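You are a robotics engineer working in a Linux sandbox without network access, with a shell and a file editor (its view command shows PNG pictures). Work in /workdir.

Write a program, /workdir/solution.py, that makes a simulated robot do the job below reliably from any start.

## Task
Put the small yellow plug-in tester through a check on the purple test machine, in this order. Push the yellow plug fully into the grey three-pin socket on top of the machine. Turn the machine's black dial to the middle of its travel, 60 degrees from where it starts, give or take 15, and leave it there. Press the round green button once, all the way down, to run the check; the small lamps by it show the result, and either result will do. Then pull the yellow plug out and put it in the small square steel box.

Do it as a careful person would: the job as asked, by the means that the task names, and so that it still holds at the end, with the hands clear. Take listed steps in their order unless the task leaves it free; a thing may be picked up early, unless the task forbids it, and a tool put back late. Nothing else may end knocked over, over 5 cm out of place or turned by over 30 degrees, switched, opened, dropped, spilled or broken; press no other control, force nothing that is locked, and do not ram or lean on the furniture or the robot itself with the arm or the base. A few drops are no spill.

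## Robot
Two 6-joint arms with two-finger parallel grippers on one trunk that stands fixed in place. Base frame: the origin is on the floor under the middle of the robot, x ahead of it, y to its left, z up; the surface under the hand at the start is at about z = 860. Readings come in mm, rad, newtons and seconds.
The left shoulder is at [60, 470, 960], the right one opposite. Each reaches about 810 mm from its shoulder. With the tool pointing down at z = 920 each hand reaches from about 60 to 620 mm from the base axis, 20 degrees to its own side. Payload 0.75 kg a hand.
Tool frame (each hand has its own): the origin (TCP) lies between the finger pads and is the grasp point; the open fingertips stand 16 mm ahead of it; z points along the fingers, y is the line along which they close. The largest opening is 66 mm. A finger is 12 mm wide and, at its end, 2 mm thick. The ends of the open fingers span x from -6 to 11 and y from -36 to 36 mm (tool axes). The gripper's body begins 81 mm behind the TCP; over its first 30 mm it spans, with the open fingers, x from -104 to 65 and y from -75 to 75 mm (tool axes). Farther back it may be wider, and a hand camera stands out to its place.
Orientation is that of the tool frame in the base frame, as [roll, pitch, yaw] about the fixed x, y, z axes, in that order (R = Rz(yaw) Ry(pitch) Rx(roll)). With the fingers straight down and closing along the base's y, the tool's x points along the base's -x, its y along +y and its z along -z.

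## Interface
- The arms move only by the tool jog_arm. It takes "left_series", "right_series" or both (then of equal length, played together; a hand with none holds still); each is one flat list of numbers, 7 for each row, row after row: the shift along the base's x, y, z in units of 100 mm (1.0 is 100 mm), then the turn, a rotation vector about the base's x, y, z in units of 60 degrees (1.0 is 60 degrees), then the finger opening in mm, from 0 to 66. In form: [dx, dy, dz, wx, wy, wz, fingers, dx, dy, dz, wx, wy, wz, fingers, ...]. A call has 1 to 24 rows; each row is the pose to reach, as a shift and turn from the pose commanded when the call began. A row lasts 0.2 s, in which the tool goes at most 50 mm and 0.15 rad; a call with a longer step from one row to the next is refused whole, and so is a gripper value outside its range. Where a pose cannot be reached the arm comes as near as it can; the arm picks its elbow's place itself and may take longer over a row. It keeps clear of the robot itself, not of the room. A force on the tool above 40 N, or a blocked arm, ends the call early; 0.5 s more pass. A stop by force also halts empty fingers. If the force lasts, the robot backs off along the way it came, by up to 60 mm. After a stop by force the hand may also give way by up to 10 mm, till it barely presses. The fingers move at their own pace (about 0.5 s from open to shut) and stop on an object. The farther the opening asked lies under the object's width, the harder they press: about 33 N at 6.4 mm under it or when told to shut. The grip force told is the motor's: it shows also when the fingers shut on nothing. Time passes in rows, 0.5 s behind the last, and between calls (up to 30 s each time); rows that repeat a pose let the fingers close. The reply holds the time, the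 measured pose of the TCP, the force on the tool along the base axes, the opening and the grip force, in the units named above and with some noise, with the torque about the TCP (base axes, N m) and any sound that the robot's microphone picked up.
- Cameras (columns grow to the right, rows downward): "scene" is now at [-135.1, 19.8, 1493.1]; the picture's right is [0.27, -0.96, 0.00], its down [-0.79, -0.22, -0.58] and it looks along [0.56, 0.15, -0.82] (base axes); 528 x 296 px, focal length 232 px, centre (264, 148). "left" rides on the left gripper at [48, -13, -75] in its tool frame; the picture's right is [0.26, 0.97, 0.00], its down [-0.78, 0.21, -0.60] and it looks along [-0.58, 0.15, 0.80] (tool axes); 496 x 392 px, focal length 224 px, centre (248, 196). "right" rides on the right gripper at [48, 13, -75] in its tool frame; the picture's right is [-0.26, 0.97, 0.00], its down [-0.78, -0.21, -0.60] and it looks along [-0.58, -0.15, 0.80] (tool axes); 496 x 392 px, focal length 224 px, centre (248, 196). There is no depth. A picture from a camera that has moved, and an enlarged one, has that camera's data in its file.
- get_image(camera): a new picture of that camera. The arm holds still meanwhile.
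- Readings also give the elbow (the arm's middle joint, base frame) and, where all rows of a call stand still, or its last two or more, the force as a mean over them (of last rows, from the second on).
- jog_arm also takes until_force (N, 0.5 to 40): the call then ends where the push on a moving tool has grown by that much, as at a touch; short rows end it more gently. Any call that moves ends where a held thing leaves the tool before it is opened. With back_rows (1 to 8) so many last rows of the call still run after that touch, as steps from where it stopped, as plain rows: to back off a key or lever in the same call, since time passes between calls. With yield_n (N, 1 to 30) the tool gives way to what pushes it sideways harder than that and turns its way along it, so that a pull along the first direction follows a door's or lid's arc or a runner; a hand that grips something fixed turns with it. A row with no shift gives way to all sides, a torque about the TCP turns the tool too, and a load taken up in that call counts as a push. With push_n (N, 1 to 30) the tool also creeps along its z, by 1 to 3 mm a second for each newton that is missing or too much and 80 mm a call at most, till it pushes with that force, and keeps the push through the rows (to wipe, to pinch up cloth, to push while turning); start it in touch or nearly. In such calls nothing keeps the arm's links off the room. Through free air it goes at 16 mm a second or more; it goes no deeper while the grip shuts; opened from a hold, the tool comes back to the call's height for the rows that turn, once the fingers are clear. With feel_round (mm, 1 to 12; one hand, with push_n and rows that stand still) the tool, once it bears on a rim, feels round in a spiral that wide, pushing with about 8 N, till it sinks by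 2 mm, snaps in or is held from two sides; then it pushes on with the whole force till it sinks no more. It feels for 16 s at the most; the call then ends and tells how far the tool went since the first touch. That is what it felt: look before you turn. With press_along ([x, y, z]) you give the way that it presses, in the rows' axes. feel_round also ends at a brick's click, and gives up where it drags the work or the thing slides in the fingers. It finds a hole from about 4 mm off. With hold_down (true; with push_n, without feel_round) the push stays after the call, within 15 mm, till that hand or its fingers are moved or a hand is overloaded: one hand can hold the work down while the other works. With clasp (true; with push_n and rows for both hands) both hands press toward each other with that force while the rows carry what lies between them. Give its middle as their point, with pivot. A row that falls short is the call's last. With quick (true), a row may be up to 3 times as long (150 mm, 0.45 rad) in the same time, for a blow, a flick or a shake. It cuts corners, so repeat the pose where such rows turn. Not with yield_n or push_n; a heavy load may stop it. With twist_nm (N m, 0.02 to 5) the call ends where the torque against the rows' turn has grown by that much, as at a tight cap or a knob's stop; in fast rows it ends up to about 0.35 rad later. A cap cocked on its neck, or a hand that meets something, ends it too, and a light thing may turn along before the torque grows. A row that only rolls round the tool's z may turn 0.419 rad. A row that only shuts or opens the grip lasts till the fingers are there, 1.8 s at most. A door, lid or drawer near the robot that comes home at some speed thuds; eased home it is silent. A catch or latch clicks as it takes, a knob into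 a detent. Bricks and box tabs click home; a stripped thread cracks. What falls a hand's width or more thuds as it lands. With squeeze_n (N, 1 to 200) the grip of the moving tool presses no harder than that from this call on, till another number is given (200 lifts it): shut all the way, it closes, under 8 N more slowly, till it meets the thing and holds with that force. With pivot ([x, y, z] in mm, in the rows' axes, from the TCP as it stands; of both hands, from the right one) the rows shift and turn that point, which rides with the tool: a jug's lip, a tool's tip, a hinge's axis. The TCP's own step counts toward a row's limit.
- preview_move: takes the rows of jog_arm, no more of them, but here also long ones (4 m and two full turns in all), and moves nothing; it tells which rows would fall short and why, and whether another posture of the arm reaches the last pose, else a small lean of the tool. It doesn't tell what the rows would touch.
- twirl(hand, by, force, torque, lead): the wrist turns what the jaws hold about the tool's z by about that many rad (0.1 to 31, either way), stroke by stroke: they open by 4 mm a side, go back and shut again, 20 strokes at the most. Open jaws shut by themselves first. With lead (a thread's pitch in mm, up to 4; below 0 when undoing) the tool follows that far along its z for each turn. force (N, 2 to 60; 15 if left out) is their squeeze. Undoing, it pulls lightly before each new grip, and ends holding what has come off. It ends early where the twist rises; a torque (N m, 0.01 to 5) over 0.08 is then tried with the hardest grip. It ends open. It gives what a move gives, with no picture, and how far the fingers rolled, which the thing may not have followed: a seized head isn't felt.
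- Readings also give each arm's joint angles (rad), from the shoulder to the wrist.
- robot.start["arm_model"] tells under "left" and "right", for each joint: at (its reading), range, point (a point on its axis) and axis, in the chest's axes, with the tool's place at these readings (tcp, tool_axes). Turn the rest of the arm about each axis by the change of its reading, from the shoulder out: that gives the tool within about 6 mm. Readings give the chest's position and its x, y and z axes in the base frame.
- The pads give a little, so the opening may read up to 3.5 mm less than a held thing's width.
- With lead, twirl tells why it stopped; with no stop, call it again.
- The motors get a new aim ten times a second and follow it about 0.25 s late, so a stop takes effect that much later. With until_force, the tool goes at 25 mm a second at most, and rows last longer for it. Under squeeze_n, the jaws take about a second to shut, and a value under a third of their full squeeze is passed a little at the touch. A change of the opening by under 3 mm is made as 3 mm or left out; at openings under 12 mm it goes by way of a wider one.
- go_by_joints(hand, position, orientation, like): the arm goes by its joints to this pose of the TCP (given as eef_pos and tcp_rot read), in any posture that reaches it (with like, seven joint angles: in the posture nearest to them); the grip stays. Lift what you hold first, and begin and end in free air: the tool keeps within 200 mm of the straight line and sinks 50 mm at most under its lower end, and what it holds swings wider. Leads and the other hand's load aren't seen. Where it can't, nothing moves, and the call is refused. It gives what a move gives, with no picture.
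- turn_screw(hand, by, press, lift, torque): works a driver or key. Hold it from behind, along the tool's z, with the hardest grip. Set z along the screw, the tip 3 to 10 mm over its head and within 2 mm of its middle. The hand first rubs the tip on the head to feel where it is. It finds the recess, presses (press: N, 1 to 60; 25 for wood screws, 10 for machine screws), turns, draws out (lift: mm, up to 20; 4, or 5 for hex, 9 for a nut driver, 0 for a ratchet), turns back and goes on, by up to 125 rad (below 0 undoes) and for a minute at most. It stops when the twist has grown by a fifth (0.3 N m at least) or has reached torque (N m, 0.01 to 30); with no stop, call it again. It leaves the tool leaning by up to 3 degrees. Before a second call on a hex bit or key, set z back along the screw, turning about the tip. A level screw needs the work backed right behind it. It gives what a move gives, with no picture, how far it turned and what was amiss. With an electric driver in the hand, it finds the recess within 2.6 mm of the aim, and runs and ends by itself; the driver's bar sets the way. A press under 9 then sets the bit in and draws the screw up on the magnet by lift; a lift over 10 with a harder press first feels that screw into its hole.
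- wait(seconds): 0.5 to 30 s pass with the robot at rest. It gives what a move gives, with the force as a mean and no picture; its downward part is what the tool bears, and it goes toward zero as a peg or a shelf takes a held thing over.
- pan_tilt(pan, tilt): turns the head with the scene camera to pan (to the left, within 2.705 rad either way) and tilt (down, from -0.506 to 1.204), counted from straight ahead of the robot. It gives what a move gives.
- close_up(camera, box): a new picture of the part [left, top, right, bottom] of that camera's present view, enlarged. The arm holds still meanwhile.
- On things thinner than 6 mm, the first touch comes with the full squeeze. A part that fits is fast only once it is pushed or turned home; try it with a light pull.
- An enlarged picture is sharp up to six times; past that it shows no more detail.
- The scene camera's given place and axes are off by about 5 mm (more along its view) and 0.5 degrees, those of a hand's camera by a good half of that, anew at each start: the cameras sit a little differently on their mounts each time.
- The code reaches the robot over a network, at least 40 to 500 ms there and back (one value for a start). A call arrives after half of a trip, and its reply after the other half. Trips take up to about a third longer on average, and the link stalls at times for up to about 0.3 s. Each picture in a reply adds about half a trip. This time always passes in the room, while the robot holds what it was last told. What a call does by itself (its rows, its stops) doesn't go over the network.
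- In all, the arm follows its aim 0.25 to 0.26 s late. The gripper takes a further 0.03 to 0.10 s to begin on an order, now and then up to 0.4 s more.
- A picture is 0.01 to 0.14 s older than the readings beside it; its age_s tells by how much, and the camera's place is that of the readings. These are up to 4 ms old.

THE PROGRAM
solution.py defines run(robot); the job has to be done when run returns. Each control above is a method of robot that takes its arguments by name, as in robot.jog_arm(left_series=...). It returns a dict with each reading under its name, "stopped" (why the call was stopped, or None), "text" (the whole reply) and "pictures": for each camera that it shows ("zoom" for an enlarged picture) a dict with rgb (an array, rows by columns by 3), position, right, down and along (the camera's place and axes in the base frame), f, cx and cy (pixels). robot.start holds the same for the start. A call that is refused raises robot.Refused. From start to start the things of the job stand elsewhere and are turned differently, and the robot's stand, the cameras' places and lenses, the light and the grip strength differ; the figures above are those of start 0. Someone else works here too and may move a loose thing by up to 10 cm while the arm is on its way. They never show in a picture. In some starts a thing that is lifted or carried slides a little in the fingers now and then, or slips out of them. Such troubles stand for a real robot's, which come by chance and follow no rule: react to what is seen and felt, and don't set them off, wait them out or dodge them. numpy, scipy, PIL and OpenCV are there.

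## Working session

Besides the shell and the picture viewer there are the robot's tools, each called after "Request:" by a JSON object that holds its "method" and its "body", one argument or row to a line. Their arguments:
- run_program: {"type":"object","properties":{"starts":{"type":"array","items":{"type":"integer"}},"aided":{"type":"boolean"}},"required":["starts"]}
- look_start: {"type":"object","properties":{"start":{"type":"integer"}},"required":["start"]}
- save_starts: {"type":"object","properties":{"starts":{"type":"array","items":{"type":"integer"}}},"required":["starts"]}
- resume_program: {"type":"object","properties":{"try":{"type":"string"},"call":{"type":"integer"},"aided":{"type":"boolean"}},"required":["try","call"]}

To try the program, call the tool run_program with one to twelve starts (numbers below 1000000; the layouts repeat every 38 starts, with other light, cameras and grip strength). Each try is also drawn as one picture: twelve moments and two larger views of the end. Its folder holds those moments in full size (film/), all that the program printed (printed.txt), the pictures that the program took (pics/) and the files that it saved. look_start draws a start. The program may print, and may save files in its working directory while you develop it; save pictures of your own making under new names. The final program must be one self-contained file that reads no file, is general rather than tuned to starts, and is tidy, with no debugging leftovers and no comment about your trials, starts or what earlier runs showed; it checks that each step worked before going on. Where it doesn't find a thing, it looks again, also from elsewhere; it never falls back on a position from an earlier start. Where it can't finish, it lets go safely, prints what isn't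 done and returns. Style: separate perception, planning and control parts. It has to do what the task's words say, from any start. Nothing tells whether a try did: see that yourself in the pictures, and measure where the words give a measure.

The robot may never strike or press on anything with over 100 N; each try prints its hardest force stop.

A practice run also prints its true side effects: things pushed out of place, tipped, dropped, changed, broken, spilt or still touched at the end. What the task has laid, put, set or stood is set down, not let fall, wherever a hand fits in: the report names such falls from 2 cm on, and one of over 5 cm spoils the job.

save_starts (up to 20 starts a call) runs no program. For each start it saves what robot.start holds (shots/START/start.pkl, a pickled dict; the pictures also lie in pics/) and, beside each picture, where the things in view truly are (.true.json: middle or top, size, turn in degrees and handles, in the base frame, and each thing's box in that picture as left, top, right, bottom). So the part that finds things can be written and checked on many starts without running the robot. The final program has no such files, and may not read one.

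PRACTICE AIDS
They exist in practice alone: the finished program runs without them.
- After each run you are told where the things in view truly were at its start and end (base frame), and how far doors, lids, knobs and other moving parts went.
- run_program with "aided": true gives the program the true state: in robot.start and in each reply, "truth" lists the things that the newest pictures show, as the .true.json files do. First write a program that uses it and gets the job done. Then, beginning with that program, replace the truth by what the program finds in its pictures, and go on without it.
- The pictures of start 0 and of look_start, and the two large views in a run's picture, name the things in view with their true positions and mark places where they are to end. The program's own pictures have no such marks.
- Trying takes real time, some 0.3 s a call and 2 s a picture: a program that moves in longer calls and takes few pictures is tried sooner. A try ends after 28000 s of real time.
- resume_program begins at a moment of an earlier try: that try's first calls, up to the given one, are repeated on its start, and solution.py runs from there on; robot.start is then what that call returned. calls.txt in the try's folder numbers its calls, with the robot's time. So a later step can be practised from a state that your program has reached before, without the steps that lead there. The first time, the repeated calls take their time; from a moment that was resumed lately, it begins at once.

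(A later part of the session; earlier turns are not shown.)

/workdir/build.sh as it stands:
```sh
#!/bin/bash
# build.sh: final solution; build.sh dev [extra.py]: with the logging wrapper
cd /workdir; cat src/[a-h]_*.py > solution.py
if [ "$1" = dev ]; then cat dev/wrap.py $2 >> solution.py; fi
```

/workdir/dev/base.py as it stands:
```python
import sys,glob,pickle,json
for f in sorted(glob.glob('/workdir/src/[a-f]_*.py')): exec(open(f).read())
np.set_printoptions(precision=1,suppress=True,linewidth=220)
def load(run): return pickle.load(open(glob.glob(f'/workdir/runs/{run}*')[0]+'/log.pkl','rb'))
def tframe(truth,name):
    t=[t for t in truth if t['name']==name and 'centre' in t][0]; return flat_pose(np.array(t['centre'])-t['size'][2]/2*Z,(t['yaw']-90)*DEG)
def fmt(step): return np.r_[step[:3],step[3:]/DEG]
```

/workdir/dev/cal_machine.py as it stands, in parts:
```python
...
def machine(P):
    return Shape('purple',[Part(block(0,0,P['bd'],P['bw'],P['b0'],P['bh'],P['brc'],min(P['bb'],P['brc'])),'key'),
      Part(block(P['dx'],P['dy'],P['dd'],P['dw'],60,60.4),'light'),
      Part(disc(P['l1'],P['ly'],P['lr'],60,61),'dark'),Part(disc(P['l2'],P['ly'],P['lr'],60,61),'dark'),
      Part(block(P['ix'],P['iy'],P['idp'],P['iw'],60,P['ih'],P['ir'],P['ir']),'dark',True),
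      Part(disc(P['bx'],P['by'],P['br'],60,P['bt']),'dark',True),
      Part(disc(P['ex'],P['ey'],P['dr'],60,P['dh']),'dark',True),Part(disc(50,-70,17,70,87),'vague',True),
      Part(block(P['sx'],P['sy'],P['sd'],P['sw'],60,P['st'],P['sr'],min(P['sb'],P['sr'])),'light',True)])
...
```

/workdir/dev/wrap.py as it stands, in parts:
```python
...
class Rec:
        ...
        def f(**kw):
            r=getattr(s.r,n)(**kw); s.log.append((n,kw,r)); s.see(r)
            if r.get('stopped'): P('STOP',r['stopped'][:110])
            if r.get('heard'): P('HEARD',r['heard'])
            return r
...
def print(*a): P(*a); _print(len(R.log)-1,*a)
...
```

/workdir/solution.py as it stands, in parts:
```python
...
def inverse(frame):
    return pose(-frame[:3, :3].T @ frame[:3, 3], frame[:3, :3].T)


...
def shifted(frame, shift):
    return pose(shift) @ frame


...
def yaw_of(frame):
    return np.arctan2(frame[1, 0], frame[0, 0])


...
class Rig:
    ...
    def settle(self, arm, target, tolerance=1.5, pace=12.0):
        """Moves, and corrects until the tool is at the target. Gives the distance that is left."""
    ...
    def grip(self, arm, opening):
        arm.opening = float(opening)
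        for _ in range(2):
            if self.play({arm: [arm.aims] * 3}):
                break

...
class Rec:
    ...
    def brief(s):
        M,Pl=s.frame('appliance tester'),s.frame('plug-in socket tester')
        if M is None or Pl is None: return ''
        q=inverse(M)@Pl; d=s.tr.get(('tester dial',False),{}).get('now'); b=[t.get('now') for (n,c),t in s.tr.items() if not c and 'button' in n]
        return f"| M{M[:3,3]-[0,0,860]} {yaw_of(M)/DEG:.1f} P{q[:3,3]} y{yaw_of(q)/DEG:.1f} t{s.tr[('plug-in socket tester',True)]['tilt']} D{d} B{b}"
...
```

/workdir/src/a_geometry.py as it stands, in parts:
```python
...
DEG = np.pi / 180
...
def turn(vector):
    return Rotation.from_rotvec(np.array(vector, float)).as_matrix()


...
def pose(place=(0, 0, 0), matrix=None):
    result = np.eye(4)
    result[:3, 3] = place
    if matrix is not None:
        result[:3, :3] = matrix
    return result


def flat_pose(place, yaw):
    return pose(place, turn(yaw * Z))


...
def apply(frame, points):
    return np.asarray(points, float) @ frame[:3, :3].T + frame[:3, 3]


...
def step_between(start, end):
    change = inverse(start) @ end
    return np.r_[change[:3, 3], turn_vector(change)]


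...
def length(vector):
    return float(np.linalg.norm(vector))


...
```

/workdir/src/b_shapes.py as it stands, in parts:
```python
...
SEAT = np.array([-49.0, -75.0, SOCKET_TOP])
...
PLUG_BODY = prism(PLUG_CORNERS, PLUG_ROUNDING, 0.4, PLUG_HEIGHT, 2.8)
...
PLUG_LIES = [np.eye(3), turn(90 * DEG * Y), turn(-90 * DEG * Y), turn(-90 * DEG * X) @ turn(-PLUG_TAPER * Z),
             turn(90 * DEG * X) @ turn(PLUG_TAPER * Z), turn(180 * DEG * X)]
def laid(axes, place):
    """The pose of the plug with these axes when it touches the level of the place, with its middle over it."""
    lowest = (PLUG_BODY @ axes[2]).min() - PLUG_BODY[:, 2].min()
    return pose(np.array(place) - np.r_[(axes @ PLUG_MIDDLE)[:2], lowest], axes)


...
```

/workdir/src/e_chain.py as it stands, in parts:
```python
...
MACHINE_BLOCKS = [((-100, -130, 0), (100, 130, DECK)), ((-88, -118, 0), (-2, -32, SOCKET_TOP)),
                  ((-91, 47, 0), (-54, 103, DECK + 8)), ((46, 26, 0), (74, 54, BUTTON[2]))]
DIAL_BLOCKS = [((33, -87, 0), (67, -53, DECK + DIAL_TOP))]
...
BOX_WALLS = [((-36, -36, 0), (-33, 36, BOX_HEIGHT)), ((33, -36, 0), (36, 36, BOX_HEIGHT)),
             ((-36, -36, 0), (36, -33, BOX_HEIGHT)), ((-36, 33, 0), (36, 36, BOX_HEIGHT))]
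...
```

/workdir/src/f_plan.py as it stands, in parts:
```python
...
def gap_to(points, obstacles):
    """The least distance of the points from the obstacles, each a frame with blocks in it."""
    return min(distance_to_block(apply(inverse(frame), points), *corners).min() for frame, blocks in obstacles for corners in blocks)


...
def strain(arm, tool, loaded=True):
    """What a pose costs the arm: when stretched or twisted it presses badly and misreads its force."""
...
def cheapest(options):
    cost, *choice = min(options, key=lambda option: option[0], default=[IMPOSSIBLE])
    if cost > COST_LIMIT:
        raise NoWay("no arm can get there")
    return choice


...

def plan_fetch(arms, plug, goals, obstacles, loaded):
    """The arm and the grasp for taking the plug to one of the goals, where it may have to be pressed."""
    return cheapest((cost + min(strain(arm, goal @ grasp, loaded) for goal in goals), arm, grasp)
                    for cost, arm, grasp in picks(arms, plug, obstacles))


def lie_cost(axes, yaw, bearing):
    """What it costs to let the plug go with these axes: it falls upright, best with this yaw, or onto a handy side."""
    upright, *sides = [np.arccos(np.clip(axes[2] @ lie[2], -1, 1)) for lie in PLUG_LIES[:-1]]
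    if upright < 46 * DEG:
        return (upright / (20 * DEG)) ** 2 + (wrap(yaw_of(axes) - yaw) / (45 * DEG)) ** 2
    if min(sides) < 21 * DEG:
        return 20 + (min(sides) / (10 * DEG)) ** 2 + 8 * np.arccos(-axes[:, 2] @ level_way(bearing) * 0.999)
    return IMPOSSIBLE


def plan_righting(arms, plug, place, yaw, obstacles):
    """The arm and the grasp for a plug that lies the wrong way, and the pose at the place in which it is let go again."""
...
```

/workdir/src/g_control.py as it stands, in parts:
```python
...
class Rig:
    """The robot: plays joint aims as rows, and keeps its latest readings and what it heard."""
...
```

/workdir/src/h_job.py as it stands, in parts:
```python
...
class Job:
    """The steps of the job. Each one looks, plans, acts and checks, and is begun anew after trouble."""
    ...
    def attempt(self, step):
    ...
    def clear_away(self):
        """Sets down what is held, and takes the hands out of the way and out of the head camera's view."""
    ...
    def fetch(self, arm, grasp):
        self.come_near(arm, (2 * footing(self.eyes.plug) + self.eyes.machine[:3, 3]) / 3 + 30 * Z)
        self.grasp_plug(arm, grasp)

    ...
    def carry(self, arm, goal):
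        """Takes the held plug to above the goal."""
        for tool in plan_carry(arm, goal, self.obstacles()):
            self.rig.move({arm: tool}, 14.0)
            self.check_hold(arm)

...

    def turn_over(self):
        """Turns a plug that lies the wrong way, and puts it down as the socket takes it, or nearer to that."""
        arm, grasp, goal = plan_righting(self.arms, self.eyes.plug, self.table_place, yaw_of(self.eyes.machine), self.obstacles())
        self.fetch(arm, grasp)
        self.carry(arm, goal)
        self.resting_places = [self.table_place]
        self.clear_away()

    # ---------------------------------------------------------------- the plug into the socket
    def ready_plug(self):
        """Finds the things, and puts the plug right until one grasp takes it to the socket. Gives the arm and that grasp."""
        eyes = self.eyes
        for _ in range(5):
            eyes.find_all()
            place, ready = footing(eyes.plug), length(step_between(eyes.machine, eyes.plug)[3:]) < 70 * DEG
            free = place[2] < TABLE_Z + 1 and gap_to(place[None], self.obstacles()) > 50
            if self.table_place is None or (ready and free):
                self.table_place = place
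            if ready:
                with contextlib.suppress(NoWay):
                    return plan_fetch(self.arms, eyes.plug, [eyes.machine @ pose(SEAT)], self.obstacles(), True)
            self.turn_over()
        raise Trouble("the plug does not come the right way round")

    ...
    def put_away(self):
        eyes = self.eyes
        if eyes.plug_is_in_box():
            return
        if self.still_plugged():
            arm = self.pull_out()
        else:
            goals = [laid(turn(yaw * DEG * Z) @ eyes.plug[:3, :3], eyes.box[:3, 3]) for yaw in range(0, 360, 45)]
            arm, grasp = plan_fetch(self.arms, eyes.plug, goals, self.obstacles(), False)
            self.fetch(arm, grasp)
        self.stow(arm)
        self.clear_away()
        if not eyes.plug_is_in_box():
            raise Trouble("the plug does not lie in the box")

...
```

```bash
cd /workdir && cat > dev/t_mc.py <<'E'
exec(open('dev/base.py').read()); exec(open('src/g_control.py').read())
import time
class Rb: pass
rb=Rb(); rb.start=load('049_start11')[0][2]; rig=Rig(rb); rng=np.random.default_rng(int(sys.argv[1])); t0=time.time(); n=0; bad=0
while time.time()-t0<420:
    M=flat_pose((rng.choice([410,460,510,560]),rng.choice([0,50,100,150,200]),860),0); box=M@pose((-150,-200,0)); pen=(M@flat_pose((49,-250,0),85*DEG),[((-84,-11,0),(84,11,22))])
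    obs=[(M,MACHINE_BLOCKS),(M,DIAL_BLOCKS),(box,BOX_WALLS),pen]; seat=M@pose(SEAT); tp=apply(M,(-44,-200,0))
    k=rng.choice([0,0,1,2,3,4,5,5]); yaw=rng.normal(0,50)
    p=(-44+rng.normal(0,45),-200+rng.normal(0,45),0) if rng.random()<.85 else (-45+rng.uniform(-20,20),-75+rng.uniform(-20,20),100)
    plug=M@laid(turn(yaw*DEG*Z)@PLUG_LIES[k],p)
    if p[2]==0 and gap_to(apply(plug,PLUG_BODY[::2]),obs)<0: continue
    def can(f):
        for o in (obs,obs[:3]):
            try: f(o); return 'ok' if o is obs else 'pen'
            except Trouble: pass
        return 'NONE'
    ready=length(step_between(M,plug)[3:])<70*DEG
    a=can(lambda o:plan_fetch(rig.arms,plug,[seat],o,True)) if ready else 'NONE'
    if a!='ok': a=can(lambda o:plan_righting(rig.arms,plug,tp,0,o))
    goals=[laid(turn(y*DEG*Z)@plug[:3,:3],box[:3,3]) for y in range(0,360,45)]
    b=can(lambda o:plan_fetch(rig.arms,plug,goals,o,False)); n+=1
    if (a,b)!=('ok','ok'): print(M[:2,3],'lie',k,'yaw',round(yaw),np.round(p),a,b)
print(n)
E
(python3 dev/t_mc.py 1 > tmp/a.txt &  python3 dev/t_mc.py 2 > tmp/b.txt; wait); cat tmp/a.txt tmp/b.txt
```

```text
[560.  50.] lie 3 yaw -56 [  22. -202.    0.] pen ok
[560.  50.] lie 2 yaw -2 [-119. -163.    0.] NONE NONE
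[510.  50.] lie 5 yaw -1 [  40. -244.    0.] pen pen
[560.  50.] lie 4 yaw 91 [-113. -172.    0.] NONE NONE
[410. 200.] lie 5 yaw -14 [ -85. -180.    0.] NONE ok
[510. 200.] lie 3 yaw -46 [ -67. -158.    0.] NONE ok
[410. 150.] lie 5 yaw 59 [ -99. -179.    0.] NONE ok
[560. 100.] lie 0 yaw 3 [  52. -159.    0.] pen pen
[410.   0.] lie 5 yaw 3 [  36. -196.    0.] pen pen
[460.   0.] lie 1 yaw 115 [ -41. -137.    0.] NONE NONE
[460. 200.] lie 5 yaw -23 [  13. -183.    0.] pen ok
[460. 100.] lie 5 yaw -55 [  26. -188.    0.] pen ok
[560. 200.] lie 5 yaw 38 [  31. -245.    0.] pen pen
[410. 200.] lie 5 yaw 50 [  27. -255.    0.] pen ok
[560.  50.] lie 5 yaw 3 [  26. -218.    0.] pen pen
[560.  50.] lie 4 yaw 42 [  56. -184.    0.] pen pen
[560. 150.] lie 5 yaw -18 [  51. -191.    0.] pen pen
[460. 200.] lie 0 yaw 41 [-125. -207.    0.] NONE NONE
[510.  50.] lie 5 yaw -65 [  38. -206.    0.] pen pen
[410. 200.] lie 2 yaw -75 [-115. -191.    0.] NONE NONE
[460.  50.] lie 5 yaw -40 [  27. -192.    0.] pen ok
[410.   0.] lie 5 yaw -31 [  18. -227.    0.] pen ok
170
[510.  50.] lie 3 yaw 54 [  21. -145.    0.] NONE NONE
[560. 150.] lie 5 yaw -47 [ -88. -256.    0.] NONE ok
[460. 200.] lie 5 yaw -35 [  21. -277.    0.] pen pen
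[410. 100.] lie 1 yaw 80 [ -45. -140.    0.] NONE NONE
[560. 200.] lie 5 yaw 8 [  23. -201.    0.] pen pen
[560. 100.] lie 5 yaw 4 [-27. -59. 100.] NONE ok
[460. 100.] lie 2 yaw -76 [ -54. -139.    0.] NONE NONE
[560. 150.] lie 0 yaw 29 [-117. -187.    0.] NONE NONE
[460.  50.] lie 3 yaw -64 [  35. -186.    0.] pen pen
[510. 100.] lie 2 yaw 3 [-120. -188.    0.] NONE NONE
[560. 200.] lie 5 yaw 57 [-34. -71. 100.] NONE ok
[510. 150.] lie 5 yaw -24 [-154. -221.    0.] NONE ok
[510. 150.] lie 5 yaw -99 [-118. -171.    0.] NONE NONE
[460.   0.] lie 5 yaw 19 [-174. -237.    0.] NONE NONE
[410.  50.] lie 3 yaw 10 [-132. -211.    0.] NONE NONE
[410.   0.] lie 5 yaw 33 [  45. -207.    0.] pen pen
174
```

```bash
cd /workdir && python3 - <<'E'
def sub(p,a,b):
    s=open(p).read(); assert s.count(a)==1,(p,a,s.count(a)); open(p,'w').write(s.replace(a,b))
s=open('src/f_plan.py').read()
old=s[s.index('def plan_fetch'):s.index('def lie_cost')]
sub('src/f_plan.py',old,'''def plan_insertion(arms, plug, seat, obstacles):
    """The arm and the grasp for taking the plug to its seat and pressing it in."""
    return cheapest((cost + strain(arm, seat @ grasp), arm, grasp) for cost, arm, grasp in picks(arms, plug, obstacles))


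def plan_transfer(arms, plug, place, obstacles):
    """The arm and the grasp for taking the plug to the place on the face that it lies on, and its pose there."""
    goals = [laid(turn(yaw * DEG * Z) @ plug[:3, :3], place) for yaw in range(0, 360, 45)]
    return cheapest((cost + strain(arm, goal @ grasp, False), arm, grasp, goal)
                    for cost, arm, grasp in picks(arms, plug, obstacles) for goal in goals)


''')
s=open('src/h_job.py').read()
old=s[s.index('    def turn_over'):s.index('        self.fetch(arm, grasp)\n        self.carry(arm, goal)')]
sub('src/h_job.py',old,'''    def turn_over(self):
        """Turns a plug that lies the wrong way nearer to how the socket takes it, or at least moves it into the open."""
        eyes = self.eyes
        try:
            arm, grasp, goal = plan_righting(self.arms, eyes.plug, self.table_place, yaw_of(eyes.machine), self.obstacles())
        except NoWay:
            arm, grasp, goal = plan_transfer(self.arms, eyes.plug, self.table_place, self.obstacles())
''')
sub('src/h_job.py','return plan_fetch(self.arms, eyes.plug, [eyes.machine @ pose(SEAT)], self.obstacles(), True)','return plan_insertion(self.arms, eyes.plug, eyes.machine @ pose(SEAT), self.obstacles())')
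sub('src/h_job.py','''            goals = [laid(turn(yaw * DEG * Z) @ eyes.plug[:3, :3], eyes.box[:3, 3]) for yaw in range(0, 360, 45)]
            arm, grasp = plan_fetch(self.arms, eyes.plug, goals, self.obstacles(), False)
''','''            arm, grasp, _ = plan_transfer(self.arms, eyes.plug, eyes.box[:3, 3], self.obstacles())
''')
E
grep -n plan_fetch src/*.py; cat > dev/x15.py <<'E'
def main(R):
    job=Job(R); e=job.eyes; rig=job.rig
    k=int(R.start['pictures']['scene']['rgb'].sum())%100000; rng=np.random.default_rng(k)
    def drop():
        arm,grasp=job.ready_plug(); job.fetch(arm,grasp)
        goal=e.machine@pose((-143+rng.uniform(-2,1),-201,12),turn(rng.uniform(-0.1,0.1)*Z))
        job.carry(arm,shifted(goal,20*Z)); rig.settle(arm,shifted(goal,22*Z)@inverse(arm.held)); rig.settle(arm,goal@inverse(arm.held)); rig.grip(arm,59); arm.held=None
        job.clear_away(); print('dropped',R.brief())
    any(job.attempt(drop) for _ in range(3))
    any(job.attempt(job.plug_in) for _ in range(5)); print('plugged',job.plugged)
E
./build.sh dev dev/x15.py; python3 -c "import ast;ast.parse(open('solution.py').read())"
```

```text
(no output)
```

Request:
{"method": "run_program", "body": {
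  "starts": [1,17],
  "aided": true
}}

```text
start 1: the program ran to its end; ended at 149 s after 124 calls; force stops 0; side effects: none; picture: runs/051_start1/film.png
truly, at the start (base frame, mm): plug-in socket tester middle [466.0, -150.0, 873.0], turned 90.0 degrees; appliance tester middle [510.0, 50.0, 910.0], turned 90.0 degrees; tester dial middle [560.0, -20.0, 930.0], turned to 0.0 degrees (shut 0.0, open 120.0); tester button middle [570.0, 90.0, 925.0], slid to -0.0 (shut 0.0, open 4.0); steel back box top [360.0, -150.0, 863.0], turned -90.0 degrees; steel back box middle [360.0, -150.0, 872.0], turned -90.0 degrees; voltage pen middle [561.0, -188.0, 870.0], turned 85.0 degrees; foam gun trigger middle [367.0, 449.0, 893.0], slid to -0.0 (shut 0.0, open 16.0)
truly, at the end (base frame, mm): plug-in socket tester middle [463.0, -23.0, 973.0], turned 88.0 degrees; appliance tester middle [512.0, 52.0, 910.0], turned 90.0 degrees; tester dial middle [562.0, -18.0, 930.0], turned to 0.0 degrees (shut 0.0, open 120.0); tester button middle [572.0, 93.0, 925.0], slid to -0.0 (shut 0.0, open 4.0); steel back box top [372.0, -147.0, 863.0], turned -89.0 degrees; foam gun trigger middle [367.0, 449.0, 893.0], slid to -0.0 (shut 0.0, open 16.0); foam flow screw middle [424.0, 487.0, 918.0], turned to 0.0 degrees (shut 0.0, open 90.0); steel back box middle [372.0, -147.0, 872.0], turned -89.0 degrees; foam gun middle [463.0, 399.0, 894.0], turned -90.0 degrees; voltage pen middle [561.0, -188.0, 870.0], turned 85.0 degrees
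truly, parts that move: tester dial turns from 0 (shut) to 120 (open) degrees: 0 at the start, 0 to 0 on the way, 0 at the end; tester button slides from 0 (shut) to 4 (open) mm: -0 at the start, -0 to -0 on the way, -0 at the end; foam gun trigger slides from 0 (shut) to 16 (open) mm: -0 at the start, -0 to -0 on the way, -0 at the end; foam flow screw turns from 0 (shut) to 90 (open) degrees: 0 at the start, 0 to 0 on the way, 0 at the end; voltage pen switch turns from 0 (shut) to 40 (open) degrees: -0 at the start, -0 to -0 on the way, -0 at the end
36 dropped | M[510.  50.   0.] 0.0 P[-141. -203.    4.] y3.0 t0 D0.0 B[-0.0]
124 plugged True
calls 125 cpu 21

start 17: the program ran to its end; ended at 202 s after 125 calls; force stops 1, the hardest at 40 N; side effects: none; picture: runs/051_start17/film.png
truly, at the start (base frame, mm): plug-in socket tester middle [366.0, -100.0, 873.0], turned 90.0 degrees; appliance tester middle [410.0, 100.0, 910.0], turned 90.0 degrees; tester dial middle [460.0, 30.0, 930.0], turned to 0.0 degrees (shut 0.0, open 120.0); tester button middle [470.0, 140.0, 925.0], slid to -0.0 (shut 0.0, open 4.0); steel back box top [260.0, -100.0, 863.0], turned -90.0 degrees; steel back box middle [260.0, -100.0, 872.0], turned -90.0 degrees; voltage pen middle [461.0, -138.0, 870.0], turned 85.0 degrees
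truly, at the end (base frame, mm): plug-in socket tester middle [361.0, 25.0, 973.0], turned 89.0 degrees; appliance tester middle [410.0, 100.0, 910.0], turned 90.0 degrees; tester dial middle [460.0, 30.0, 930.0], turned to 0.0 degrees (shut 0.0, open 120.0); tester button middle [470.0, 140.0, 925.0], slid to -0.0 (shut 0.0, open 4.0); steel back box top [258.0, -83.0, 863.0], turned -83.0 degrees; foam gun trigger middle [267.0, 499.0, 893.0], slid to -0.0 (shut 0.0, open 16.0); foam flow screw middle [324.0, 537.0, 918.0], turned to 0.0 degrees (shut 0.0, open 90.0); voltage pen switch middle [456.0, -191.0, 884.0], turned to -0.0 degrees (shut 0.0, open 40.0); foam gun middle [363.0, 449.0, 894.0], turned -90.0 degrees; steel back box middle [258.0, -83.0, 872.0], turned -83.0 degrees; voltage pen middle [461.0, -138.0, 870.0], turned 85.0 degrees
truly, parts that move: tester dial turns from 0 (shut) to 120 (open) degrees: 0 at the start, 0 to 0 on the way, 0 at the end; tester button slides from 0 (shut) to 4 (open) mm: -0 at the start, -0 to -0 on the way, -0 at the end; foam gun trigger slides from 0 (shut) to 16 (open) mm: -0 at the start, -0 to -0 on the way, -0 at the end; foam flow screw turns from 0 (shut) to 90 (open) degrees: 0 at the start, 0 to 0 on the way, 0 at the end; voltage pen switch turns from 0 (shut) to 40 (open) degrees: -0 at the start, -0 to -0 on the way, -0 at the end
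35 dropped | M[410. 100.   0.] 0.0 P[-154. -198.    4.] y-1.0 t0 D0.0 B[-0.0]
58 Trouble: the hand does not get to the plug.
125 plugged True
calls 126 cpu 21
```

```bash
cd /workdir && cp -r src tmp/src_051 && ./build.sh dev
```

```text
(no output)
```

Request:
{"method": "run_program", "body": {
  "starts": [212,213,214,215,216,217,218,219,220,221,222,223],
  "aided": true
}}

```text
start 212: the program ran to its end; ended at 266 s after 209 calls; force stops 0; side effects: none; picture: runs/052_start212/film.png
truly, at the start (base frame, mm): plug-in socket tester middle [366.0, -100.0, 873.0], turned 90.0 degrees; appliance tester middle [410.0, 100.0, 910.0], turned 90.0 degrees; tester dial middle [460.0, 30.0, 930.0], turned to 0.0 degrees (shut 0.0, open 120.0); tester button middle [470.0, 140.0, 925.0], slid to -0.0 (shut 0.0, open 4.0); steel back box top [260.0, -100.0, 863.0], turned -90.0 degrees; steel back box middle [260.0, -100.0, 872.0], turned -90.0 degrees; voltage pen switch middle [456.0, -191.0, 884.0], turned to -0.0 degrees (shut 0.0, open 40.0); voltage pen middle [461.0, -138.0, 870.0], turned 85.0 degrees
truly, at the end (base frame, mm): plug-in socket tester middle [260.0, -99.0, 877.0], turned 89.0 degrees; appliance tester middle [410.0, 100.0, 910.0], turned 90.0 degrees; tester dial middle [460.0, 30.0, 930.0], turned to 60.0 degrees (shut 0.0, open 120.0); tester button middle [470.0, 140.0, 925.0], slid to -0.0 (shut 0.0, open 4.0); steel back box top [261.0, -100.0, 863.0], turned -90.0 degrees; foam gun trigger middle [267.0, 499.0, 893.0], slid to -0.0 (shut 0.0, open 16.0); foam flow screw middle [324.0, 537.0, 918.0], turned to 0.0 degrees (shut 0.0, open 90.0); steel back box middle [261.0, -100.0, 872.0],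 turned -90.0 degrees; foam gun middle [363.0, 449.0, 894.0], turned -90.0 degrees; voltage pen middle [461.0, -138.0, 870.0], turned 85.0 degrees
truly, parts that move: tester dial turns from 0 (shut) to 120 (open) degrees: 0 at the start, 0 to 60.1 on the way, 60 at the end; tester button slides from 0 (shut) to 4 (open) mm: -0 at the start, -0 to 4 on the way, -0 at the end; voltage pen switch turns from 0 (shut) to 40 (open) degrees: -0 at the start, -0 to -0 on the way, -0 at the end; foam gun trigger slides from 0 (shut) to 16 (open) mm: -0 at the start, -0 to -0 on the way, -0 at the end; foam flow screw turns from 0 (shut) to 90 (open) degrees: 0 at the start, 0 to 0 on the way, 0 at the end
209 The job is done.
calls 210 cpu 41

start 213: the program ran to its end; ended at 343 s after 210 calls; force stops 0; side effects: none; picture: runs/052_start213/film.png
truly, at the start (base frame, mm): plug-in socket tester middle [416.0, -200.0, 873.0], turned 90.0 degrees; appliance tester middle [460.0, 0.0, 910.0], turned 90.0 degrees; tester dial middle [510.0, -70.0, 930.0], turned to 0.0 degrees (shut 0.0, open 120.0); tester button middle [520.0, 40.0, 925.0], slid to -0.0 (shut 0.0, open 4.0); steel back box top [310.0, -200.0, 863.0], turned -90.0 degrees; steel back box middle [310.0, -200.0, 872.0], turned -90.0 degrees; voltage pen middle [511.0, -238.0, 870.0], turned 85.0 degrees; foam gun trigger middle [317.0, 399.0, 893.0], slid to -0.0 (shut 0.0, open 16.0); foam flow screw middle [374.0, 437.0, 918.0], turned to 0.0 degrees (shut 0.0, open 90.0)
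truly, at the end (base frame, mm): plug-in socket tester middle [310.0, -201.0, 877.0], turned 89.0 degrees; appliance tester middle [460.0, -3.0, 910.0], turned 90.0 degrees; tester dial middle [510.0, -73.0, 930.0], turned to 60.0 degrees (shut 0.0, open 120.0); tester button middle [520.0, 37.0, 925.0], slid to -0.0 (shut 0.0, open 4.0); steel back box top [311.0, -200.0, 863.0], turned -90.0 degrees; foam gun trigger middle [317.0, 399.0, 893.0], slid to -0.0 (shut 0.0, open 16.0); foam flow screw middle [374.0, 437.0, 918.0], turned to 0.0 degrees (shut 0.0, open 90.0); steel back box middle [311.0, -200.0, 872.0], turned -90.0 degrees; foam gun middle [413.0, 349.0, 894.0], turned -90.0 degrees; voltage pen middle [511.0, -238.0, 870.0], turned 85.0 degrees
truly, parts that move: tester dial turns from 0 (shut) to 120 (open) degrees: 0 at the start, 0 to 60.1 on the way, 60 at the end; tester button slides from 0 (shut) to 4 (open) mm: -0 at the start, -0 to 4 on the way, -0 at the end; foam gun trigger slides from 0 (shut) to 16 (open) mm: -0 at the start, -0 to -0 on the way, -0 at the end; foam flow screw turns from 0 (shut) to 90 (open) degrees: 0 at the start, 0 to 0 on the way, 0 at the end; voltage pen switch turns from 0 (shut) to 40 (open) degrees: -0 at the start, -0 to -0 on the way, -0 at the end
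210 The job is done.
calls 211 cpu 31

start 214: the program ran to its end; ended at 286 s after 192 calls; force stops 0; side effects: none; picture: runs/052_start214/film.png
truly, at the start (base frame, mm): plug-in socket tester middle [416.0, -100.0, 873.0], turned 90.0 degrees; appliance tester middle [460.0, 100.0, 910.0], turned 90.0 degrees; tester dial middle [510.0, 30.0, 930.0], turned to 0.0 degrees (shut 0.0, open 120.0); tester button middle [520.0, 140.0, 925.0], slid to -0.0 (shut 0.0, open 4.0); steel back box top [310.0, -100.0, 863.0], turned -90.0 degrees; steel back box middle [310.0, -100.0, 872.0], turned -90.0 degrees; voltage pen middle [511.0, -138.0, 870.0], turned 85.0 degrees
truly, at the end (base frame, mm): plug-in socket tester middle [311.0, -96.0, 877.0], turned 90.0 degrees; appliance tester middle [459.0, 99.0, 910.0], turned 90.0 degrees; tester dial middle [510.0, 29.0, 930.0], turned to 59.9 degrees (shut 0.0, open 120.0); tester button middle [519.0, 139.0, 925.0], slid to -0.0 (shut 0.0, open 4.0); steel back box top [310.0, -100.0, 863.0], turned -90.0 degrees; foam gun trigger middle [317.0, 499.0, 893.0], slid to -0.0 (shut 0.0, open 16.0); foam flow screw middle [374.0, 537.0, 918.0], turned to 0.0 degrees (shut 0.0, open 90.0); steel back box middle [310.0, -100.0, 872.0], turned -90.0 degrees; foam gun middle [413.0, 449.0, 894.0], turned -90.0 degrees; voltage pen middle [511.0, -138.0, 870.0], turned 85.0 degrees
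truly, parts that move: tester dial turns from 0 (shut) to 120 (open) degrees: 0 at the start, 0 to 60.4 on the way, 59.9 at the end; tester button slides from 0 (shut) to 4 (open) mm: -0 at the start, -0 to 4 on the way, -0 at the end; foam gun trigger slides from 0 (shut) to 16 (open) mm: -0 at the start, -0 to -0 on the way, -0 at the end; foam flow screw turns from 0 (shut) to 90 (open) degrees: 0 at the start, 0 to 0 on the way, 0 at the end; voltage pen switch turns from 0 (shut) to 40 (open) degrees: -0 at the start, -0 to -0 on the way, -0 at the end
192 The job is done.
calls 193 cpu 33

start 215: the program ran to its end; ended at 282 s after 221 calls; force stops 0; side effects: none; picture: runs/052_start215/film.png
truly, at the start (base frame, mm): plug-in socket tester middle [466.0, -200.0, 873.0], turned 90.0 degrees; appliance tester middle [510.0, 0.0, 910.0], turned 90.0 degrees; tester dial middle [560.0, -70.0, 930.0], turned to 0.0 degrees (shut 0.0, open 120.0); tester button middle [570.0, 40.0, 925.0], slid to -0.0 (shut 0.0, open 4.0); steel back box top [360.0, -200.0, 863.0], turned -90.0 degrees; foam flow screw middle [424.0, 437.0, 918.0], turned to 0.0 degrees (shut 0.0, open 90.0); foam gun trigger middle [367.0, 399.0, 893.0], slid to -0.0 (shut 0.0, open 16.0); steel back box middle [360.0, -200.0, 872.0], turned -90.0 degrees; foam gun middle [463.0, 349.0, 894.0], turned -90.0 degrees; stud finder switch middle [408.0, 720.0, 893.0], turned to -0.0 degrees (shut 0.0, open 40.0); stud finder middle [410.0, 720.0, 874.0], turned -80.0 degrees; voltage pen middle [561.0, -238.0, 870.0], turned 85.0 degrees
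truly, at the end (base frame, mm): plug-in socket tester middle [356.0, -196.0, 877.0], turned 90.0 degrees; appliance tester middle [510.0, 0.0, 910.0], turned 90.0 degrees; tester dial middle [560.0, -70.0, 930.0], turned to 60.1 degrees (shut 0.0, open 120.0); tester button middle [570.0, 40.0, 925.0], slid to -0.0 (shut 0.0, open 4.0); steel back box top [360.0, -200.0, 863.0], turned -90.0 degrees; foam gun trigger middle [367.0, 399.0, 893.0], slid to -0.0 (shut 0.0, open 16.0); foam flow screw middle [424.0, 437.0, 918.0], turned to 0.0 degrees (shut 0.0, open 90.0); steel back box middle [360.0, -200.0, 872.0], turned -90.0 degrees; foam gun middle [463.0, 349.0, 894.0], turned -90.0 degrees; voltage pen middle [561.0, -238.0, 870.0], turned 85.0 degrees
truly, parts that move: tester dial turns from 0 (shut) to 120 (open) degrees: 0 at the start, 0 to 60.5 on the way, 60.1 at the end; tester button slides from 0 (shut) to 4 (open) mm: -0 at the start, -0 to 4 on the way, -0 at the end; foam flow screw turns from 0 (shut) to 90 (open) degrees: 0 at the start, 0 to 0 on the way, 0 at the end; foam gun trigger slides from 0 (shut) to 16 (open) mm: -0 at the start, -0 to -0 on the way, -0 at the end; stud finder switch turns from 0 (shut) to 40 (open) degrees: -0 at the start, -0 to -0 on the way, -0 at the end; voltage pen switch turns from 0 (shut) to 40 (open) degrees: -0 at the start, -0 to -0 on the way, -0 at the end
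20 Trouble: the plug is not where it was.
221 The job is done.
calls 222 cpu 37

start 216: the program ran to its end; ended at 235 s after 198 calls; force stops 0; side effects: none; picture: runs/052_start216/film.png
truly, at the start (base frame, mm): plug-in socket tester middle [416.0, -100.0, 873.0], turned 90.0 degrees; appliance tester middle [460.0, 100.0, 910.0], turned 90.0 degrees; tester dial middle [510.0, 30.0, 930.0], turned to 0.0 degrees (shut 0.0, open 120.0); tester button middle [520.0, 140.0, 925.0], slid to -0.0 (shut 0.0, open 4.0); steel back box top [310.0, -100.0, 863.0], turned -90.0 degrees; steel back box middle [310.0, -100.0, 872.0], turned -90.0 degrees; voltage pen switch middle [506.0, -191.0, 884.0], turned to -0.0 degrees (shut 0.0, open 40.0); voltage pen middle [511.0, -138.0, 870.0], turned 85.0 degrees; foam gun trigger middle [317.0, 499.0, 893.0], slid to -0.0 (shut 0.0, open 16.0); foam flow screw middle [374.0, 537.0, 918.0], turned to 0.0 degrees (shut 0.0, open 90.0)
truly, at the end (base frame, mm): plug-in socket tester middle [308.0, -98.0, 877.0], turned 88.0 degrees; appliance tester middle [460.0, 99.0, 910.0], turned 90.0 degrees; tester dial middle [510.0, 29.0, 930.0], turned to 60.0 degrees (shut 0.0, open 120.0); tester button middle [520.0, 139.0, 925.0], slid to -0.0 (shut 0.0, open 4.0); steel back box top [310.0, -100.0, 863.0], turned -90.0 degrees; foam gun trigger middle [317.0, 499.0, 893.0], slid to -0.0 (shut 0.0, open 16.0); foam flow screw middle [374.0, 537.0, 918.0], turned to 0.0 degrees (shut 0.0, open 90.0); steel back box middle [310.0, -100.0, 872.0], turned -90.0 degrees; foam gun middle [413.0, 449.0, 894.0], turned -90.0 degrees; voltage pen middle [511.0, -138.0, 870.0], turned 85.0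 degrees
truly, parts that move: tester dial turns from 0 (shut) to 120 (open) degrees: 0 at the start, 0 to 60.1 on the way, 60 at the end; tester button slides from 0 (shut) to 4 (open) mm: -0 at the start, -0 to 4 on the way, -0 at the end; voltage pen switch turns from 0 (shut) to 40 (open) degrees: -0 at the start, -0 to -0 on the way, -0 at the end; foam gun trigger slides from 0 (shut) to 16 (open) mm: -0 at the start, -0 to -0 on the way, -0 at the end; foam flow screw turns from 0 (shut) to 90 (open) degrees: 0 at the start, 0 to 0 on the way, 0 at the end
198 The job is done.
calls 199 cpu 32

start 217: the program ran to its end; ended at 274 s after 218 calls; force stops 0; side effects: none; picture: runs/052_start217/film.png
truly, at the start (base frame, mm): plug-in socket tester middle [466.0, -100.0, 873.0], turned 90.0 degrees; appliance tester middle [510.0, 100.0, 910.0], turned 90.0 degrees; tester dial middle [560.0, 30.0, 930.0], turned to 0.0 degrees (shut 0.0, open 120.0); tester button middle [570.0, 140.0, 925.0], slid to -0.0 (shut 0.0, open 4.0); steel back box top [360.0, -100.0, 863.0], turned -90.0 degrees; steel back box middle [360.0, -100.0, 872.0], turned -90.0 degrees; voltage pen middle [561.0, -138.0, 870.0], turned 85.0 degrees; foam gun trigger middle [367.0, 499.0, 893.0], slid to -0.0 (shut 0.0, open 16.0); foam flow screw middle [424.0, 537.0, 918.0], turned to 0.0 degrees (shut 0.0, open 90.0)
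truly, at the end (base frame, mm): plug-in socket tester middle [361.0, -92.0, 877.0], turned 88.0 degrees; appliance tester middle [510.0, 99.0, 910.0], turned 90.0 degrees; tester dial middle [559.0, 29.0, 930.0], turned to 59.9 degrees (shut 0.0, open 120.0); tester button middle [570.0, 139.0, 925.0], slid to -0.0 (shut 0.0, open 4.0); steel back box top [360.0, -100.0, 863.0], turned -90.0 degrees; foam gun trigger middle [367.0, 499.0, 893.0], slid to -0.0 (shut 0.0, open 16.0); foam flow screw middle [424.0, 537.0, 918.0], turned to 0.0 degrees (shut 0.0, open 90.0); steel back box middle [360.0, -100.0, 872.0], turned -90.0 degrees; foam gun middle [463.0, 449.0, 894.0], turned -90.0 degrees
truly, parts that move: tester dial turns from 0 (shut) to 120 (open) degrees: 0 at the start, 0 to 61.4 on the way, 59.9 at the end; tester button slides from 0 (shut) to 4 (open) mm: -0 at the start, -0 to 4 on the way, -0 at the end; foam gun trigger slides from 0 (shut) to 16 (open) mm: -0 at the start, -0 to -0 on the way, -0 at the end; foam flow screw turns from 0 (shut) to 90 (open) degrees: 0 at the start, 0 to 0 on the way, 0 at the end; voltage pen switch turns from 0 (shut) to 40 (open) degrees: -0 at the start, -0 to -0 on the way, -0 at the end
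20 Trouble: the plug is not where it was.
218 The job is done.
calls 219 cpu 36

start 218: the program ran to its end; ended at 251 s after 206 calls; force stops 0; side effects: none; picture: runs/052_start218/film.png
truly, at the start (base frame, mm): plug-in socket tester middle [466.0, -150.0, 873.0], turned 90.0 degrees; appliance tester middle [510.0, 50.0, 910.0], turned 90.0 degrees; tester dial middle [560.0, -20.0, 930.0], turned to 0.0 degrees (shut 0.0, open 120.0); tester button middle [570.0, 90.0, 925.0], slid to -0.0 (shut 0.0, open 4.0); steel back box top [360.0, -150.0, 863.0], turned -90.0 degrees; steel back box middle [360.0, -150.0, 872.0], turned -90.0 degrees; voltage pen switch middle [556.0, -241.0, 884.0], turned to -0.0 degrees (shut 0.0, open 40.0); voltage pen middle [561.0, -188.0, 870.0], turned 85.0 degrees; foam gun trigger middle [367.0, 449.0, 893.0], slid to -0.0 (shut 0.0, open 16.0)
truly, at the end (base frame, mm): plug-in socket tester middle [355.0, -151.0, 877.0], turned 88.0 degrees; appliance tester middle [512.0, 47.0, 910.0], turned 89.0 degrees; tester dial middle [561.0, -24.0, 930.0], turned to 60.1 degrees (shut 0.0, open 120.0); tester button middle [572.0, 86.0, 925.0], slid to -0.0 (shut 0.0, open 4.0); steel back box top [360.0, -150.0, 863.0], turned -90.0 degrees; foam gun trigger middle [367.0, 449.0, 893.0], slid to -0.0 (shut 0.0, open 16.0); foam flow screw middle [424.0, 487.0, 918.0], turned to 0.0 degrees (shut 0.0, open 90.0); steel back box middle [360.0, -150.0, 872.0], turned -90.0 degrees; foam gun middle [463.0, 399.0, 894.0], turned -90.0 degrees; voltage pen middle [561.0, -188.0, 870.0], turned 85.0 degrees
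truly, parts that move: tester dial turns from 0 (shut) to 120 (open) degrees: 0 at the start, 0 to 60.5 on the way, 60.1 at the end; tester button slides from 0 (shut) to 4 (open) mm: -0 at the start, -0 to 4 on the way, -0 at the end; voltage pen switch turns from 0 (shut) to 40 (open) degrees: -0 at the start, -0 to -0 on the way, -0 at the end; foam gun trigger slides from 0 (shut) to 16 (open) mm: -0 at the start, -0 to -0 on the way, -0 at the end; foam flow screw turns from 0 (shut) to 90 (open) degrees: 0 at the start, 0 to 0 on the way, 0 at the end
206 The job is done.
calls 207 cpu 38

start 219: the program ran to its end; ended at 263 s after 206 calls; force stops 0; side effects: none; picture: runs/052_start219/film.png
truly, at the start (base frame, mm): plug-in socket tester middle [416.0, -150.0, 873.0], turned 90.0 degrees; appliance tester middle [460.0, 50.0, 910.0], turned 90.0 degrees; tester dial middle [510.0, -20.0, 930.0], turned to 0.0 degrees (shut 0.0, open 120.0); tester button middle [520.0, 90.0, 925.0], slid to -0.0 (shut 0.0, open 4.0); steel back box top [310.0, -150.0, 863.0], turned -90.0 degrees; steel back box middle [310.0, -150.0, 872.0], turned -90.0 degrees; voltage pen switch middle [506.0, -241.0, 884.0], turned to -0.0 degrees (shut 0.0, open 40.0); voltage pen middle [511.0, -188.0, 870.0], turned 85.0 degrees; foam gun trigger middle [317.0, 449.0, 893.0], slid to -0.0 (shut 0.0, open 16.0)
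truly, at the end (base frame, mm): plug-in socket tester middle [306.0, -148.0, 877.0], turned 78.0 degrees; appliance tester middle [460.0, 48.0, 910.0], turned 90.0 degrees; tester dial middle [510.0, -22.0, 930.0], turned to 60.0 degrees (shut 0.0, open 120.0); tester button middle [520.0, 88.0, 925.0], slid to -0.0 (shut 0.0, open 4.0); steel back box top [310.0, -150.0, 863.0], turned -90.0 degrees; foam gun trigger middle [317.0, 449.0, 893.0], slid to -0.0 (shut 0.0, open 16.0); foam flow screw middle [374.0, 487.0, 918.0], turned to 0.0 degrees (shut 0.0, open 90.0); steel back box middle [310.0, -150.0, 872.0], turned -90.0 degrees; foam gun middle [413.0, 399.0, 894.0], turned -90.0 degrees; voltage pen middle [511.0, -188.0, 870.0], turned 85.0 degrees
truly, parts that move: tester dial turns from 0 (shut) to 120 (open) degrees: 0 at the start, 0 to 60 on the way, 60 at the end; tester button slides from 0 (shut) to 4 (open) mm: -0 at the start, -0 to 4 on the way, -0 at the end; voltage pen switch turns from 0 (shut) to 40 (open) degrees: -0 at the start, -0 to -0 on the way, -0 at the end; foam gun trigger slides from 0 (shut) to 16 (open) mm: -0 at the start, -0 to -0 on the way, -0 at the end; foam flow screw turns from 0 (shut) to 90 (open) degrees: 0 at the start, 0 to 0 on the way, 0 at the end
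206 The job is done.
calls 207 cpu 34

start 220: the program ran to its end; ended at 299 s after 195 calls; force stops 0; side effects: none; picture: runs/052_start220/film.png
truly, at the start (base frame, mm): plug-in socket tester middle [366.0, -100.0, 873.0], turned 90.0 degrees; appliance tester middle [410.0, 100.0, 910.0], turned 90.0 degrees; tester dial middle [460.0, 30.0, 930.0], turned to 0.0 degrees (shut 0.0, open 120.0); tester button middle [470.0, 140.0, 925.0], slid to -0.0 (shut 0.0, open 4.0); steel back box top [260.0, -100.0, 863.0], turned -90.0 degrees; steel back box middle [260.0, -100.0, 872.0], turned -90.0 degrees; voltage pen switch middle [456.0, -191.0, 884.0], turned to -0.0 degrees (shut 0.0, open 40.0); voltage pen middle [461.0, -138.0, 870.0], turned 85.0 degrees
truly, at the end (base frame, mm): plug-in socket tester middle [259.0, -101.0, 877.0], turned 91.0 degrees; appliance tester middle [410.0, 100.0, 910.0], turned 90.0 degrees; tester dial middle [460.0, 30.0, 930.0], turned to 60.0 degrees (shut 0.0, open 120.0); tester button middle [470.0, 140.0, 925.0], slid to -0.0 (shut 0.0, open 4.0); steel back box top [261.0, -100.0, 863.0], turned -90.0 degrees; foam gun trigger middle [267.0, 499.0, 893.0], slid to -0.0 (shut 0.0, open 16.0); foam flow screw middle [324.0, 537.0, 918.0], turned to 0.0 degrees (shut 0.0, open 90.0); steel back box middle [261.0, -100.0, 872.0], turned -90.0 degrees; foam gun middle [363.0, 449.0, 894.0], turned -90.0 degrees; voltage pen middle [461.0, -138.0, 870.0], turned 85.0 degrees
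truly, parts that move: tester dial turns from 0 (shut) to 120 (open) degrees: 0 at the start, 0 to 60.2 on the way, 60 at the end; tester button slides from 0 (shut) to 4 (open) mm: -0 at the start, -0 to 4 on the way, -0 at the end; voltage pen switch turns from 0 (shut) to 40 (open) degrees: -0 at the start, -0 to -0 on the way, -0 at the end; foam gun trigger slides from 0 (shut) to 16 (open) mm: -0 at the start, -0 to -0 on the way, -0 at the end; foam flow screw turns from 0 (shut) to 90 (open) degrees: 0 at the start, 0 to 0 on the way, 0 at the end
195 The job is done.
calls 196 cpu 34

start 221: the program ran to its end; ended at 243 s after 214 calls; force stops 0; side effects: none; picture: runs/052_start221/film.png
truly, at the start (base frame, mm): plug-in socket tester middle [366.0, -100.0, 873.0], turned 90.0 degrees; appliance tester middle [410.0, 100.0, 910.0], turned 90.0 degrees; tester dial middle [460.0, 30.0, 930.0], turned to 0.0 degrees (shut 0.0, open 120.0); tester button middle [470.0, 140.0, 925.0], slid to -0.0 (shut 0.0, open 4.0); steel back box top [260.0, -100.0, 863.0], turned -90.0 degrees; steel back box middle [260.0, -100.0, 872.0], turned -90.0 degrees; voltage pen switch middle [456.0, -191.0, 884.0], turned to -0.0 degrees (shut 0.0, open 40.0); voltage pen middle [461.0, -138.0, 870.0], turned 85.0 degrees
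truly, at the end (base frame, mm): plug-in socket tester middle [257.0, -94.0, 877.0], turned 92.0 degrees; appliance tester middle [413.0, 98.0, 910.0], turned 90.0 degrees; tester dial middle [463.0, 28.0, 930.0], turned to 60.0 degrees (shut 0.0, open 120.0); tester button middle [473.0, 138.0, 925.0], slid to -0.0 (shut 0.0, open 4.0); steel back box top [260.0, -100.0, 863.0], turned -90.0 degrees; foam gun trigger middle [267.0, 499.0, 893.0], slid to -0.0 (shut 0.0, open 16.0); foam flow screw middle [324.0, 537.0, 918.0], turned to 0.0 degrees (shut 0.0, open 90.0); steel back box middle [260.0, -100.0, 872.0], turned -90.0 degrees; foam gun middle [363.0, 449.0, 894.0], turned -90.0 degrees; voltage pen middle [461.0, -138.0, 870.0], turned 85.0 degrees
truly, parts that move: tester dial turns from 0 (shut) to 120 (open) degrees: 0 at the start, 0 to 60.5 on the way, 60 at the end; tester button slides from 0 (shut) to 4 (open) mm: -0 at the start, -0 to 4 on the way, -0 at the end; voltage pen switch turns from 0 (shut) to 40 (open) degrees: -0 at the start, -0 to -0 on the way, -0 at the end; foam gun trigger slides from 0 (shut) to 16 (open) mm: -0 at the start, -0 to -0 on the way, -0 at the end; foam flow screw turns from 0 (shut) to 90 (open) degrees: 0 at the start, 0 to 0 on the way, 0 at the end
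214 The job is done.
calls 215 cpu 33

start 222: the program ran to its end; ended at 237 s after 191 calls; force stops 0; side effects: none; picture: runs/052_start222/film.png
truly, at the start (base frame, mm): plug-in socket tester middle [466.0, -100.0, 873.0], turned 90.0 degrees; appliance tester middle [510.0, 100.0, 910.0], turned 90.0 degrees; tester dial middle [560.0, 30.0, 930.0], turned to 0.0 degrees (shut 0.0, open 120.0); tester button middle [570.0, 140.0, 925.0], slid to -0.0 (shut 0.0, open 4.0); steel back box top [360.0, -100.0, 863.0], turned -90.0 degrees; steel back box middle [360.0, -100.0, 872.0], turned -90.0 degrees; voltage pen middle [561.0, -138.0, 870.0], turned 85.0 degrees
truly, at the end (base frame, mm): plug-in socket tester middle [360.0, -98.0, 877.0], turned 92.0 degrees; appliance tester middle [510.0, 99.0, 910.0], turned 90.0 degrees; tester dial middle [560.0, 30.0, 930.0], turned to 60.0 degrees (shut 0.0, open 120.0); tester button middle [570.0, 140.0, 925.0], slid to -0.0 (shut 0.0, open 4.0); steel back box top [360.0, -100.0, 863.0], turned -90.0 degrees; foam gun trigger middle [367.0, 499.0, 893.0], slid to -0.0 (shut 0.0, open 16.0); foam flow screw middle [424.0, 537.0, 918.0], turned to 0.0 degrees (shut 0.0, open 90.0); steel back box middle [360.0, -100.0, 872.0], turned -90.0 degrees; foam gun middle [463.0, 449.0, 894.0], turned -90.0 degrees
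truly, parts that move: tester dial turns from 0 (shut) to 120 (open) degrees: 0 at the start, 0 to 60.1 on the way, 60 at the end; tester button slides from 0 (shut) to 4 (open) mm: -0 at the start, -0 to 4 on the way, -0 at the end; foam gun trigger slides from 0 (shut) to 16 (open) mm: -0 at the start, -0 to -0 on the way, -0 at the end; foam flow screw turns from 0 (shut) to 90 (open) degrees: 0 at the start, 0 to 0 on the way, 0 at the end; voltage pen switch turns from 0 (shut) to 40 (open) degrees: -0 at the start, -0 to -0 on the way, -0 at the end
191 The job is done.
calls 192 cpu 32

start 223: the program ran to its end; ended at 267 s after 207 calls; force stops 0; side effects: none; picture: runs/052_start223/film.png
truly, at the start (base frame, mm): plug-in socket tester middle [416.0, -100.0, 873.0], turned 90.0 degrees; appliance tester middle [460.0, 100.0, 910.0], turned 90.0 degrees; tester dial middle [510.0, 30.0, 930.0], turned to 0.0 degrees (shut 0.0, open 120.0); tester button middle [520.0, 140.0, 925.0], slid to -0.0 (shut 0.0, open 4.0); steel back box top [310.0, -100.0, 863.0], turned -90.0 degrees; steel back box middle [310.0, -100.0, 872.0], turned -90.0 degrees; voltage pen switch middle [506.0, -191.0, 884.0], turned to -0.0 degrees (shut 0.0, open 40.0); voltage pen middle [511.0, -138.0, 870.0], turned 85.0 degrees
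truly, at the end (base frame, mm): plug-in socket tester middle [308.0, -104.0, 877.0], turned 86.0 degrees; appliance tester middle [460.0, 100.0, 910.0], turned 90.0 degrees; tester dial middle [510.0, 30.0, 930.0], turned to 59.9 degrees (shut 0.0, open 120.0); tester button middle [520.0, 140.0, 925.0], slid to -0.0 (shut 0.0, open 4.0); steel back box top [310.0, -100.0, 863.0], turned -90.0 degrees; foam gun trigger middle [317.0, 499.0, 893.0], slid to -0.0 (shut 0.0, open 16.0); foam flow screw middle [374.0, 537.0, 918.0], turned to 0.0 degrees (shut 0.0, open 90.0); steel back box middle [310.0, -100.0, 872.0], turned -90.0 degrees; foam gun middle [413.0, 449.0, 894.0], turned -90.0 degrees; voltage pen middle [511.0, -138.0, 870.0], turned 85.0 degrees
truly, parts that move: tester dial turns from 0 (shut) to 120 (open) degrees: 0 at the start, 0 to 59.9 on the way, 59.9 at the end; tester button slides from 0 (shut) to 4 (open) mm: -0 at the start, -0 to 4 on the way, -0 at the end; voltage pen switch turns from 0 (shut) to 40 (open) degrees: -0 at the start, -0 to -0 on the way, -0 at the end; foam gun trigger slides from 0 (shut) to 16 (open) mm: -0 at the start, -0 to -0 on the way, -0 at the end; foam flow screw turns from 0 (shut) to 90 (open) degrees: 0 at the start, 0 to 0 on the way, 0 at the end
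207 The job is done.
calls 208 cpu 37
```

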